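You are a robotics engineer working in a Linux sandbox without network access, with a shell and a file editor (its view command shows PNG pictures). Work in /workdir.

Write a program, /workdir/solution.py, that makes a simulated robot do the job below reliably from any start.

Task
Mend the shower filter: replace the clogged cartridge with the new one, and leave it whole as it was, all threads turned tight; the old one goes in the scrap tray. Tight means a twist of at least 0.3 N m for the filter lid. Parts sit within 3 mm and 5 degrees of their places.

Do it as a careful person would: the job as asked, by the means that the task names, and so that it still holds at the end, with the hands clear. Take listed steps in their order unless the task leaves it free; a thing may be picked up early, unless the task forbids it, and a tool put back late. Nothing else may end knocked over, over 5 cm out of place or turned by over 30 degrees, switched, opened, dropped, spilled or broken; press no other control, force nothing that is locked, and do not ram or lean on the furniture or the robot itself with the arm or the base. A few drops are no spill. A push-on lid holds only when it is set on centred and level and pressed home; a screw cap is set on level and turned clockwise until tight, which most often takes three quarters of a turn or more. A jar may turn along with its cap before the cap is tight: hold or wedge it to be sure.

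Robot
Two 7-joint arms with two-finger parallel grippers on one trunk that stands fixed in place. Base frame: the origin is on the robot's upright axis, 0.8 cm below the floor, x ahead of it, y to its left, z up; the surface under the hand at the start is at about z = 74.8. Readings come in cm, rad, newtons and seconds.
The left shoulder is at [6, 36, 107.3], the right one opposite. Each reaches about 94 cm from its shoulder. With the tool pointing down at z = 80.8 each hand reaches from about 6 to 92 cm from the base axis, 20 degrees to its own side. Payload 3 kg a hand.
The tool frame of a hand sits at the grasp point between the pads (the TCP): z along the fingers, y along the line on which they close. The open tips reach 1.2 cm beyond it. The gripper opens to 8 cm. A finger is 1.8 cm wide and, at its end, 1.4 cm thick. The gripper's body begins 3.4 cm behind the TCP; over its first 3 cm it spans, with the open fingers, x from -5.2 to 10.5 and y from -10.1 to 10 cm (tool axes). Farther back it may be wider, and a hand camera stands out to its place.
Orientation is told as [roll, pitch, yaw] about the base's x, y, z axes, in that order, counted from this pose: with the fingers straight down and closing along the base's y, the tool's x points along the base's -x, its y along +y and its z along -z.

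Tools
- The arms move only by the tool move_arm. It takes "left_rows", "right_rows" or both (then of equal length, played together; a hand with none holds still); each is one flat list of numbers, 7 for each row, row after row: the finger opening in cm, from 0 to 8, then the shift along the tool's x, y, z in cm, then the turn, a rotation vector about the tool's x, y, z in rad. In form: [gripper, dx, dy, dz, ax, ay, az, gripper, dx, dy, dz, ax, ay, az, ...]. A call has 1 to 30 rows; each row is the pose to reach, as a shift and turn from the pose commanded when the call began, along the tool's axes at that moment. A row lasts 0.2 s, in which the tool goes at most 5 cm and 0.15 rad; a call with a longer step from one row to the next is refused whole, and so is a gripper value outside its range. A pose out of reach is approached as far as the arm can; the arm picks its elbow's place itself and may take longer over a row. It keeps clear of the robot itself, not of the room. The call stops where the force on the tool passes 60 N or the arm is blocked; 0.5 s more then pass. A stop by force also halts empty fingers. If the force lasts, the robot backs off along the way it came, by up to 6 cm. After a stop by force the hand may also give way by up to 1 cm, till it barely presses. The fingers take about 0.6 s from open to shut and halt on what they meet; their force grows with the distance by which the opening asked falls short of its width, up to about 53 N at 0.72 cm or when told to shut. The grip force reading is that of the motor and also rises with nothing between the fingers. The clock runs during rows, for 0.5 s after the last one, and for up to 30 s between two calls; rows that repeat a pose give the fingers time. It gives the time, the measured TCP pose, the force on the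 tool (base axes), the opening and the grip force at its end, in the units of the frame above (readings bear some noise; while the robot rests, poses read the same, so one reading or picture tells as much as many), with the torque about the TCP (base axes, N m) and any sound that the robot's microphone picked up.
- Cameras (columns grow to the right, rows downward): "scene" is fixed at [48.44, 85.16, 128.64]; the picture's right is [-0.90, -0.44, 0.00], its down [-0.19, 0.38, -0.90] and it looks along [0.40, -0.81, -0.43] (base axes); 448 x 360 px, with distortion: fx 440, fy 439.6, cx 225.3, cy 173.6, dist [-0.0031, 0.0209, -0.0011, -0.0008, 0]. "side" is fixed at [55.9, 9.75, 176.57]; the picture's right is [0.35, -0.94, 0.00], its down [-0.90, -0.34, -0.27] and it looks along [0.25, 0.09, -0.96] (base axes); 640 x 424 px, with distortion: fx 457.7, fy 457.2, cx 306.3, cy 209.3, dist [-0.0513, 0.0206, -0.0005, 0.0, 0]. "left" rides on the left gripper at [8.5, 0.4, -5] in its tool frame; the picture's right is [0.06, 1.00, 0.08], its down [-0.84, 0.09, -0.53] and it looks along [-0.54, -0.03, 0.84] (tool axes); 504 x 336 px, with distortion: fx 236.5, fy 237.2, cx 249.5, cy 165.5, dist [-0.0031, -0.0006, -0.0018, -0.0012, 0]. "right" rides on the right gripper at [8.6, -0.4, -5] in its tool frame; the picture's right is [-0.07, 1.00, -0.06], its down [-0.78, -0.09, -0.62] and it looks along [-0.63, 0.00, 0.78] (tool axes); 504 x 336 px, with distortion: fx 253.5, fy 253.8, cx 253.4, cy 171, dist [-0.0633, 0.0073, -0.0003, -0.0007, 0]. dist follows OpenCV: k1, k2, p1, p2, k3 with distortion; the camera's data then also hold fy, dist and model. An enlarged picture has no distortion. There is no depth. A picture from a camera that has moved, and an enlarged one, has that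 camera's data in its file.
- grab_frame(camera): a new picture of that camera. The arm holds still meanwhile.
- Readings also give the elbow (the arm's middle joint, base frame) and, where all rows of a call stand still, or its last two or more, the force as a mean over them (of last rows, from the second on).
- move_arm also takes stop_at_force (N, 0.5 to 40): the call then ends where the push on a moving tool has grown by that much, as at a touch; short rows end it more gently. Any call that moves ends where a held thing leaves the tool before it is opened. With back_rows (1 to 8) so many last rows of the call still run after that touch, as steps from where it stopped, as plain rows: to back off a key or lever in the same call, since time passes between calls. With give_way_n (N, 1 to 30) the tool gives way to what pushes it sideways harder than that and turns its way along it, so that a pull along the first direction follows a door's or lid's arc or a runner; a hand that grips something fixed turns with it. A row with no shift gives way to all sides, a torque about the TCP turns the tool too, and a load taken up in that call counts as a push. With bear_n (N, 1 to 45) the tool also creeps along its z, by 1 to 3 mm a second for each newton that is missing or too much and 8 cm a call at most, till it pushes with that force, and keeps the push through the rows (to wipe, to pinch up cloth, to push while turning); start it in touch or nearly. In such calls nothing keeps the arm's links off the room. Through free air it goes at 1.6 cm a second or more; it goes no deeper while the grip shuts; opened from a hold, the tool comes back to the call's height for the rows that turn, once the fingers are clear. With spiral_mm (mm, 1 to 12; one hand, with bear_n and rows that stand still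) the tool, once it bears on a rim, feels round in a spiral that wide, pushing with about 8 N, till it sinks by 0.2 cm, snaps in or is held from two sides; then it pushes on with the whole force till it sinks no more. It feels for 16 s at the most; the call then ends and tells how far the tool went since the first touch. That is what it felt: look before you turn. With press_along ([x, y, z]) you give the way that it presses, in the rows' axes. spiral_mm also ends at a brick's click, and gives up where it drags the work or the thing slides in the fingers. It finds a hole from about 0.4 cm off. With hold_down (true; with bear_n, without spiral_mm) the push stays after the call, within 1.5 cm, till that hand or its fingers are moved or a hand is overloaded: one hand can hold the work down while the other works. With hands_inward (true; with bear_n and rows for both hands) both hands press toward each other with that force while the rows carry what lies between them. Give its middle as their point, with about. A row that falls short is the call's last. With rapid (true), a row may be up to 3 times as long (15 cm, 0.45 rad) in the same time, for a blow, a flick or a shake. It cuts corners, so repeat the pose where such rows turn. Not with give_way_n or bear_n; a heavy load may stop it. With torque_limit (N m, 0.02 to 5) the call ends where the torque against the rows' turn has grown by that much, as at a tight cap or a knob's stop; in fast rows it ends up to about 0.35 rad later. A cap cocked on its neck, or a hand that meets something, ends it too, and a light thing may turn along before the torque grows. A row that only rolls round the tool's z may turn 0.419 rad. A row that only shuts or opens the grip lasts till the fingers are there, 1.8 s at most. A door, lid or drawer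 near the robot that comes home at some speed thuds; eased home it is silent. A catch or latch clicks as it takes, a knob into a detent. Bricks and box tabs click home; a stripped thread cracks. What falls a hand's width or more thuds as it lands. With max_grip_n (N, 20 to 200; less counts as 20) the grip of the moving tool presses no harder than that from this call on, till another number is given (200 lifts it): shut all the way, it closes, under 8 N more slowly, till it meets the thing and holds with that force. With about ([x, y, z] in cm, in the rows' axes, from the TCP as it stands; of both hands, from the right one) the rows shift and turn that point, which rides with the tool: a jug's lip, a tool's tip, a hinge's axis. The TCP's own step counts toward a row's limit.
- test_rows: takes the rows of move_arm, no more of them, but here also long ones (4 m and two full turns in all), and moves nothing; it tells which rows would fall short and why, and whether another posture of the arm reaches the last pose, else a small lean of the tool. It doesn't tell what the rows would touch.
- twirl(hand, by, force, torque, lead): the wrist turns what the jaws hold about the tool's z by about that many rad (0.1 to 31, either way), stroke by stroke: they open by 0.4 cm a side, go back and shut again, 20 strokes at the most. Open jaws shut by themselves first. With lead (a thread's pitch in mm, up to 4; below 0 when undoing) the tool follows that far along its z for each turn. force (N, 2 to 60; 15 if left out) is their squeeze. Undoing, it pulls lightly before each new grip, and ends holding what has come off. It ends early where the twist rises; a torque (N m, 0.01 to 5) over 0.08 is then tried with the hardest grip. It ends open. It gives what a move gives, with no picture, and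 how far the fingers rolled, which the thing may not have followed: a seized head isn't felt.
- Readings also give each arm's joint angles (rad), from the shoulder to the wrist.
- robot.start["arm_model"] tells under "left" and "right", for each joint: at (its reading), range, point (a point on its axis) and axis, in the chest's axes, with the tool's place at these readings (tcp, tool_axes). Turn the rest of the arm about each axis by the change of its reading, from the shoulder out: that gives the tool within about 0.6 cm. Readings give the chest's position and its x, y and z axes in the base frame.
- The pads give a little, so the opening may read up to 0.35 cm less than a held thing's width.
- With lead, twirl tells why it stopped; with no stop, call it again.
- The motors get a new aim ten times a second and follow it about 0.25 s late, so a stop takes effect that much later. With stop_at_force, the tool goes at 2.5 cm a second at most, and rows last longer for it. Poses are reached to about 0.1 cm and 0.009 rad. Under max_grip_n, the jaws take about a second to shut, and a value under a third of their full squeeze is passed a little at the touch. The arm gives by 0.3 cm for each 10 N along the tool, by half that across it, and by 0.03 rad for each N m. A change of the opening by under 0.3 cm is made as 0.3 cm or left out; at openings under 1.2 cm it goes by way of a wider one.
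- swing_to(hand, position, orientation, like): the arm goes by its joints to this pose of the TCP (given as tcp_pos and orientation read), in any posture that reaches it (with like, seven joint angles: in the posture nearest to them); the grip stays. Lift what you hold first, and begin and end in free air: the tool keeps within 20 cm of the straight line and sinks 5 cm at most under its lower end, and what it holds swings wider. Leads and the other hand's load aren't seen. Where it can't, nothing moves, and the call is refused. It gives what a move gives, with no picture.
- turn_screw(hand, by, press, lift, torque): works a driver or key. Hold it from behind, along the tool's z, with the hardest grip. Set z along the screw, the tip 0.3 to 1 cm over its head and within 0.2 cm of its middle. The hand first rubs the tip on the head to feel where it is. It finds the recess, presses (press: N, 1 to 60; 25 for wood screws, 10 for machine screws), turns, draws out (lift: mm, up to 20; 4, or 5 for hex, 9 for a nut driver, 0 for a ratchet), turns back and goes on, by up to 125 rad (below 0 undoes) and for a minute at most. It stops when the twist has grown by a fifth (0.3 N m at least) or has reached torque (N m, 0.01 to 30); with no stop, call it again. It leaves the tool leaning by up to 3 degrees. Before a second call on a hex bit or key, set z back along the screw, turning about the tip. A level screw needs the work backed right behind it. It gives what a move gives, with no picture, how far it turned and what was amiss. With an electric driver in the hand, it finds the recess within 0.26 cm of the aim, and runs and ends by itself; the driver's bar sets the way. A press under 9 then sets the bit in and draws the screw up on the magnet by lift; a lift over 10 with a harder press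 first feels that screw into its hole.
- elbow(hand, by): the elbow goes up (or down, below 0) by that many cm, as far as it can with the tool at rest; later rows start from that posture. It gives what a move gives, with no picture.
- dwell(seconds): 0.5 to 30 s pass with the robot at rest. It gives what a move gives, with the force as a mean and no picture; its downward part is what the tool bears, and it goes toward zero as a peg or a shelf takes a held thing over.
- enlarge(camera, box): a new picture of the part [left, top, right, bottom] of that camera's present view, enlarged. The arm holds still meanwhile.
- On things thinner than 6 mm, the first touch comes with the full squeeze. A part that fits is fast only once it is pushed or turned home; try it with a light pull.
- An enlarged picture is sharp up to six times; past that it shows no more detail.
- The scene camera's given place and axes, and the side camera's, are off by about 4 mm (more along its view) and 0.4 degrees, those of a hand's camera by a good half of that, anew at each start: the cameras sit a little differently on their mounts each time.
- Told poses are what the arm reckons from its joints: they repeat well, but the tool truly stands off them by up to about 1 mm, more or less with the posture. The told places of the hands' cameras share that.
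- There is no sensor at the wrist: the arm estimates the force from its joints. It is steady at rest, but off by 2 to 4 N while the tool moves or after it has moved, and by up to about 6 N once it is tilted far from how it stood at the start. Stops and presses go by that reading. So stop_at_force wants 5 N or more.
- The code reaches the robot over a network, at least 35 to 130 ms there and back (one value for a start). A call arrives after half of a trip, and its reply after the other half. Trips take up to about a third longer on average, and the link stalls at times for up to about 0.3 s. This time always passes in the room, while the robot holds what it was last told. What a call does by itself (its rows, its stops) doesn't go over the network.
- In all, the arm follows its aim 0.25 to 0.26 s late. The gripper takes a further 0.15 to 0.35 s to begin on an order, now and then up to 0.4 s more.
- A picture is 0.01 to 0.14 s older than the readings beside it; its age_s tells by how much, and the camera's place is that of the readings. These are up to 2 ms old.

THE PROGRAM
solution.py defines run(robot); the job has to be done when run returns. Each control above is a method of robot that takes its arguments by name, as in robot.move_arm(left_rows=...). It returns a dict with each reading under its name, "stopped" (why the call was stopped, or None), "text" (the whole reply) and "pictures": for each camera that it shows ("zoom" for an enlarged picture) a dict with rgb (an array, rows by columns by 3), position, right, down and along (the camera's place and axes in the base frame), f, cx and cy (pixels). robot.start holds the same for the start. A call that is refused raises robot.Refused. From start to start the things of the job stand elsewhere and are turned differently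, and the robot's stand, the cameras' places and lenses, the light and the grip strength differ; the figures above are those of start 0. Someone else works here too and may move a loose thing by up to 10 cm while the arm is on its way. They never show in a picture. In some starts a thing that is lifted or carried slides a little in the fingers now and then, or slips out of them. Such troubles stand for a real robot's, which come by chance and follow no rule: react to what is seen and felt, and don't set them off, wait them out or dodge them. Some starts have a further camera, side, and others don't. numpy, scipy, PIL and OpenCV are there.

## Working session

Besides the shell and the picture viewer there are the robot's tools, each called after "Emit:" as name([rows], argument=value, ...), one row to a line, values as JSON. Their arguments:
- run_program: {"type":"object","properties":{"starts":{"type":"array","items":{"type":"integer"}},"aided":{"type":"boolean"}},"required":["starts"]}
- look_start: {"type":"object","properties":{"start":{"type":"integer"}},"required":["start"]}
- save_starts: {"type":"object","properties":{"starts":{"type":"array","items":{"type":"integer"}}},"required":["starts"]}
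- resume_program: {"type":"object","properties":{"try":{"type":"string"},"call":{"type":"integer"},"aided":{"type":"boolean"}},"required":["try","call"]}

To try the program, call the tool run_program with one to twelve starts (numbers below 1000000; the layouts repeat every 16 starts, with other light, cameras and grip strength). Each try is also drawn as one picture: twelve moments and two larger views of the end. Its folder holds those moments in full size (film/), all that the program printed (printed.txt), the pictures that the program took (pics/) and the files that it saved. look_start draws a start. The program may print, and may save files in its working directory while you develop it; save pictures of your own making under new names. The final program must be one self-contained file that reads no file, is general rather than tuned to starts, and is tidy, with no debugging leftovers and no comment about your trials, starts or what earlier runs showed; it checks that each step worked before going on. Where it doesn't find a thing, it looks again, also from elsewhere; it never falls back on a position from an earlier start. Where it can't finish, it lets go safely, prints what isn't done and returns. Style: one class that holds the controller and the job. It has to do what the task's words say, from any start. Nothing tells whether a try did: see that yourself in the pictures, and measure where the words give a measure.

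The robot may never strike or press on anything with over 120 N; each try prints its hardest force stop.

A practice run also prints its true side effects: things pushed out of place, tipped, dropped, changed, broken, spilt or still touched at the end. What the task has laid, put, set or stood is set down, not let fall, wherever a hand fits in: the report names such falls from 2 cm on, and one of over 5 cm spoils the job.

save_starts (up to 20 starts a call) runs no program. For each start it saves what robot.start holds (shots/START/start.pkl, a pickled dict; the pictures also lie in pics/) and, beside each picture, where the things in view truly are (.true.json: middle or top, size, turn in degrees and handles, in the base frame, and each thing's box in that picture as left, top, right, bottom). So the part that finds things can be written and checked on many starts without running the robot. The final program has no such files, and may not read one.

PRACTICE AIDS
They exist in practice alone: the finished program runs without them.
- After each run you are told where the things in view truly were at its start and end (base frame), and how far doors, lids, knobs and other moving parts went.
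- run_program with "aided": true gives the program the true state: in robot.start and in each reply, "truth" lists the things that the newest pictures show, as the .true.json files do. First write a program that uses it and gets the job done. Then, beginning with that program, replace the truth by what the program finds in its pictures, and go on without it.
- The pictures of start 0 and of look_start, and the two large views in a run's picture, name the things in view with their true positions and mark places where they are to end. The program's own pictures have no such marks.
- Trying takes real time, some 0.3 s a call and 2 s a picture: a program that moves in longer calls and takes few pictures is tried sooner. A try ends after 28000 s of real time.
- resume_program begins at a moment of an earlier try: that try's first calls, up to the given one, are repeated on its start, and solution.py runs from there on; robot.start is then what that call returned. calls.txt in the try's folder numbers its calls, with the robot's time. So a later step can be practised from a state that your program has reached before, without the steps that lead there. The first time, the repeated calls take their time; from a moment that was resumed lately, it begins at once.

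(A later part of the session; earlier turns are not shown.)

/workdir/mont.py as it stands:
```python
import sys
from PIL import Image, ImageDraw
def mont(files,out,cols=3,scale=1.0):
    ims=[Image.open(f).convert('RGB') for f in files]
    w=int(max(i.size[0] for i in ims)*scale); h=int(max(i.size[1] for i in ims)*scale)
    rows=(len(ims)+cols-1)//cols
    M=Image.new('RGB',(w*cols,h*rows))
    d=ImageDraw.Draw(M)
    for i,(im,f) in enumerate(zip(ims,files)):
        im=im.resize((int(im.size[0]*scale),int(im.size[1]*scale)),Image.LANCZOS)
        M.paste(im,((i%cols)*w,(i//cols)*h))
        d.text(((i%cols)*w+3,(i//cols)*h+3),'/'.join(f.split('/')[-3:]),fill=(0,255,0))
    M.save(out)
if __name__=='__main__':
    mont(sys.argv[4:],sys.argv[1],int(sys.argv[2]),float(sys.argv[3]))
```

```bash
cd /workdir && md5sum solution.py runs/105_start599/solution.py && python3 mont.py v/end105.png 4 0.72 $(for s in 588 589 590 591 592 593 594 595 596 597 598 599; do ls runs/105_start$s/film/11_*; done)
```

```text
a619ff18dd411d9a6700a19ccc1cab5f  solution.py
a619ff18dd411d9a6700a19ccc1cab5f  runs/105_start599/solution.py
```

View /workdir/v/end105.png

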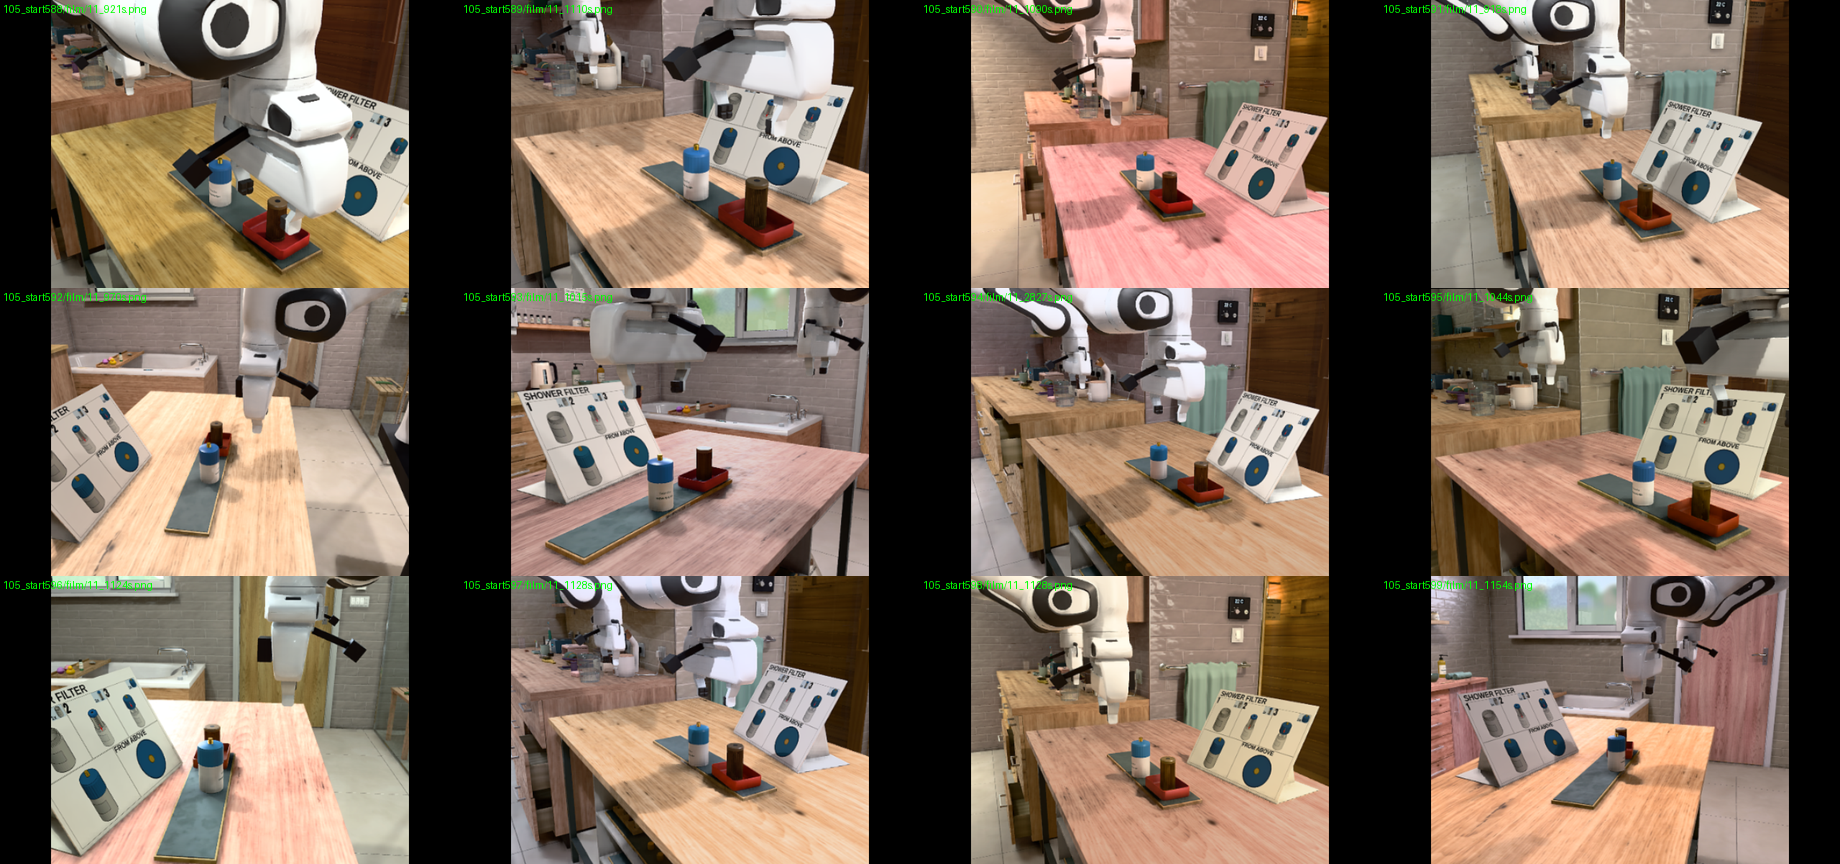

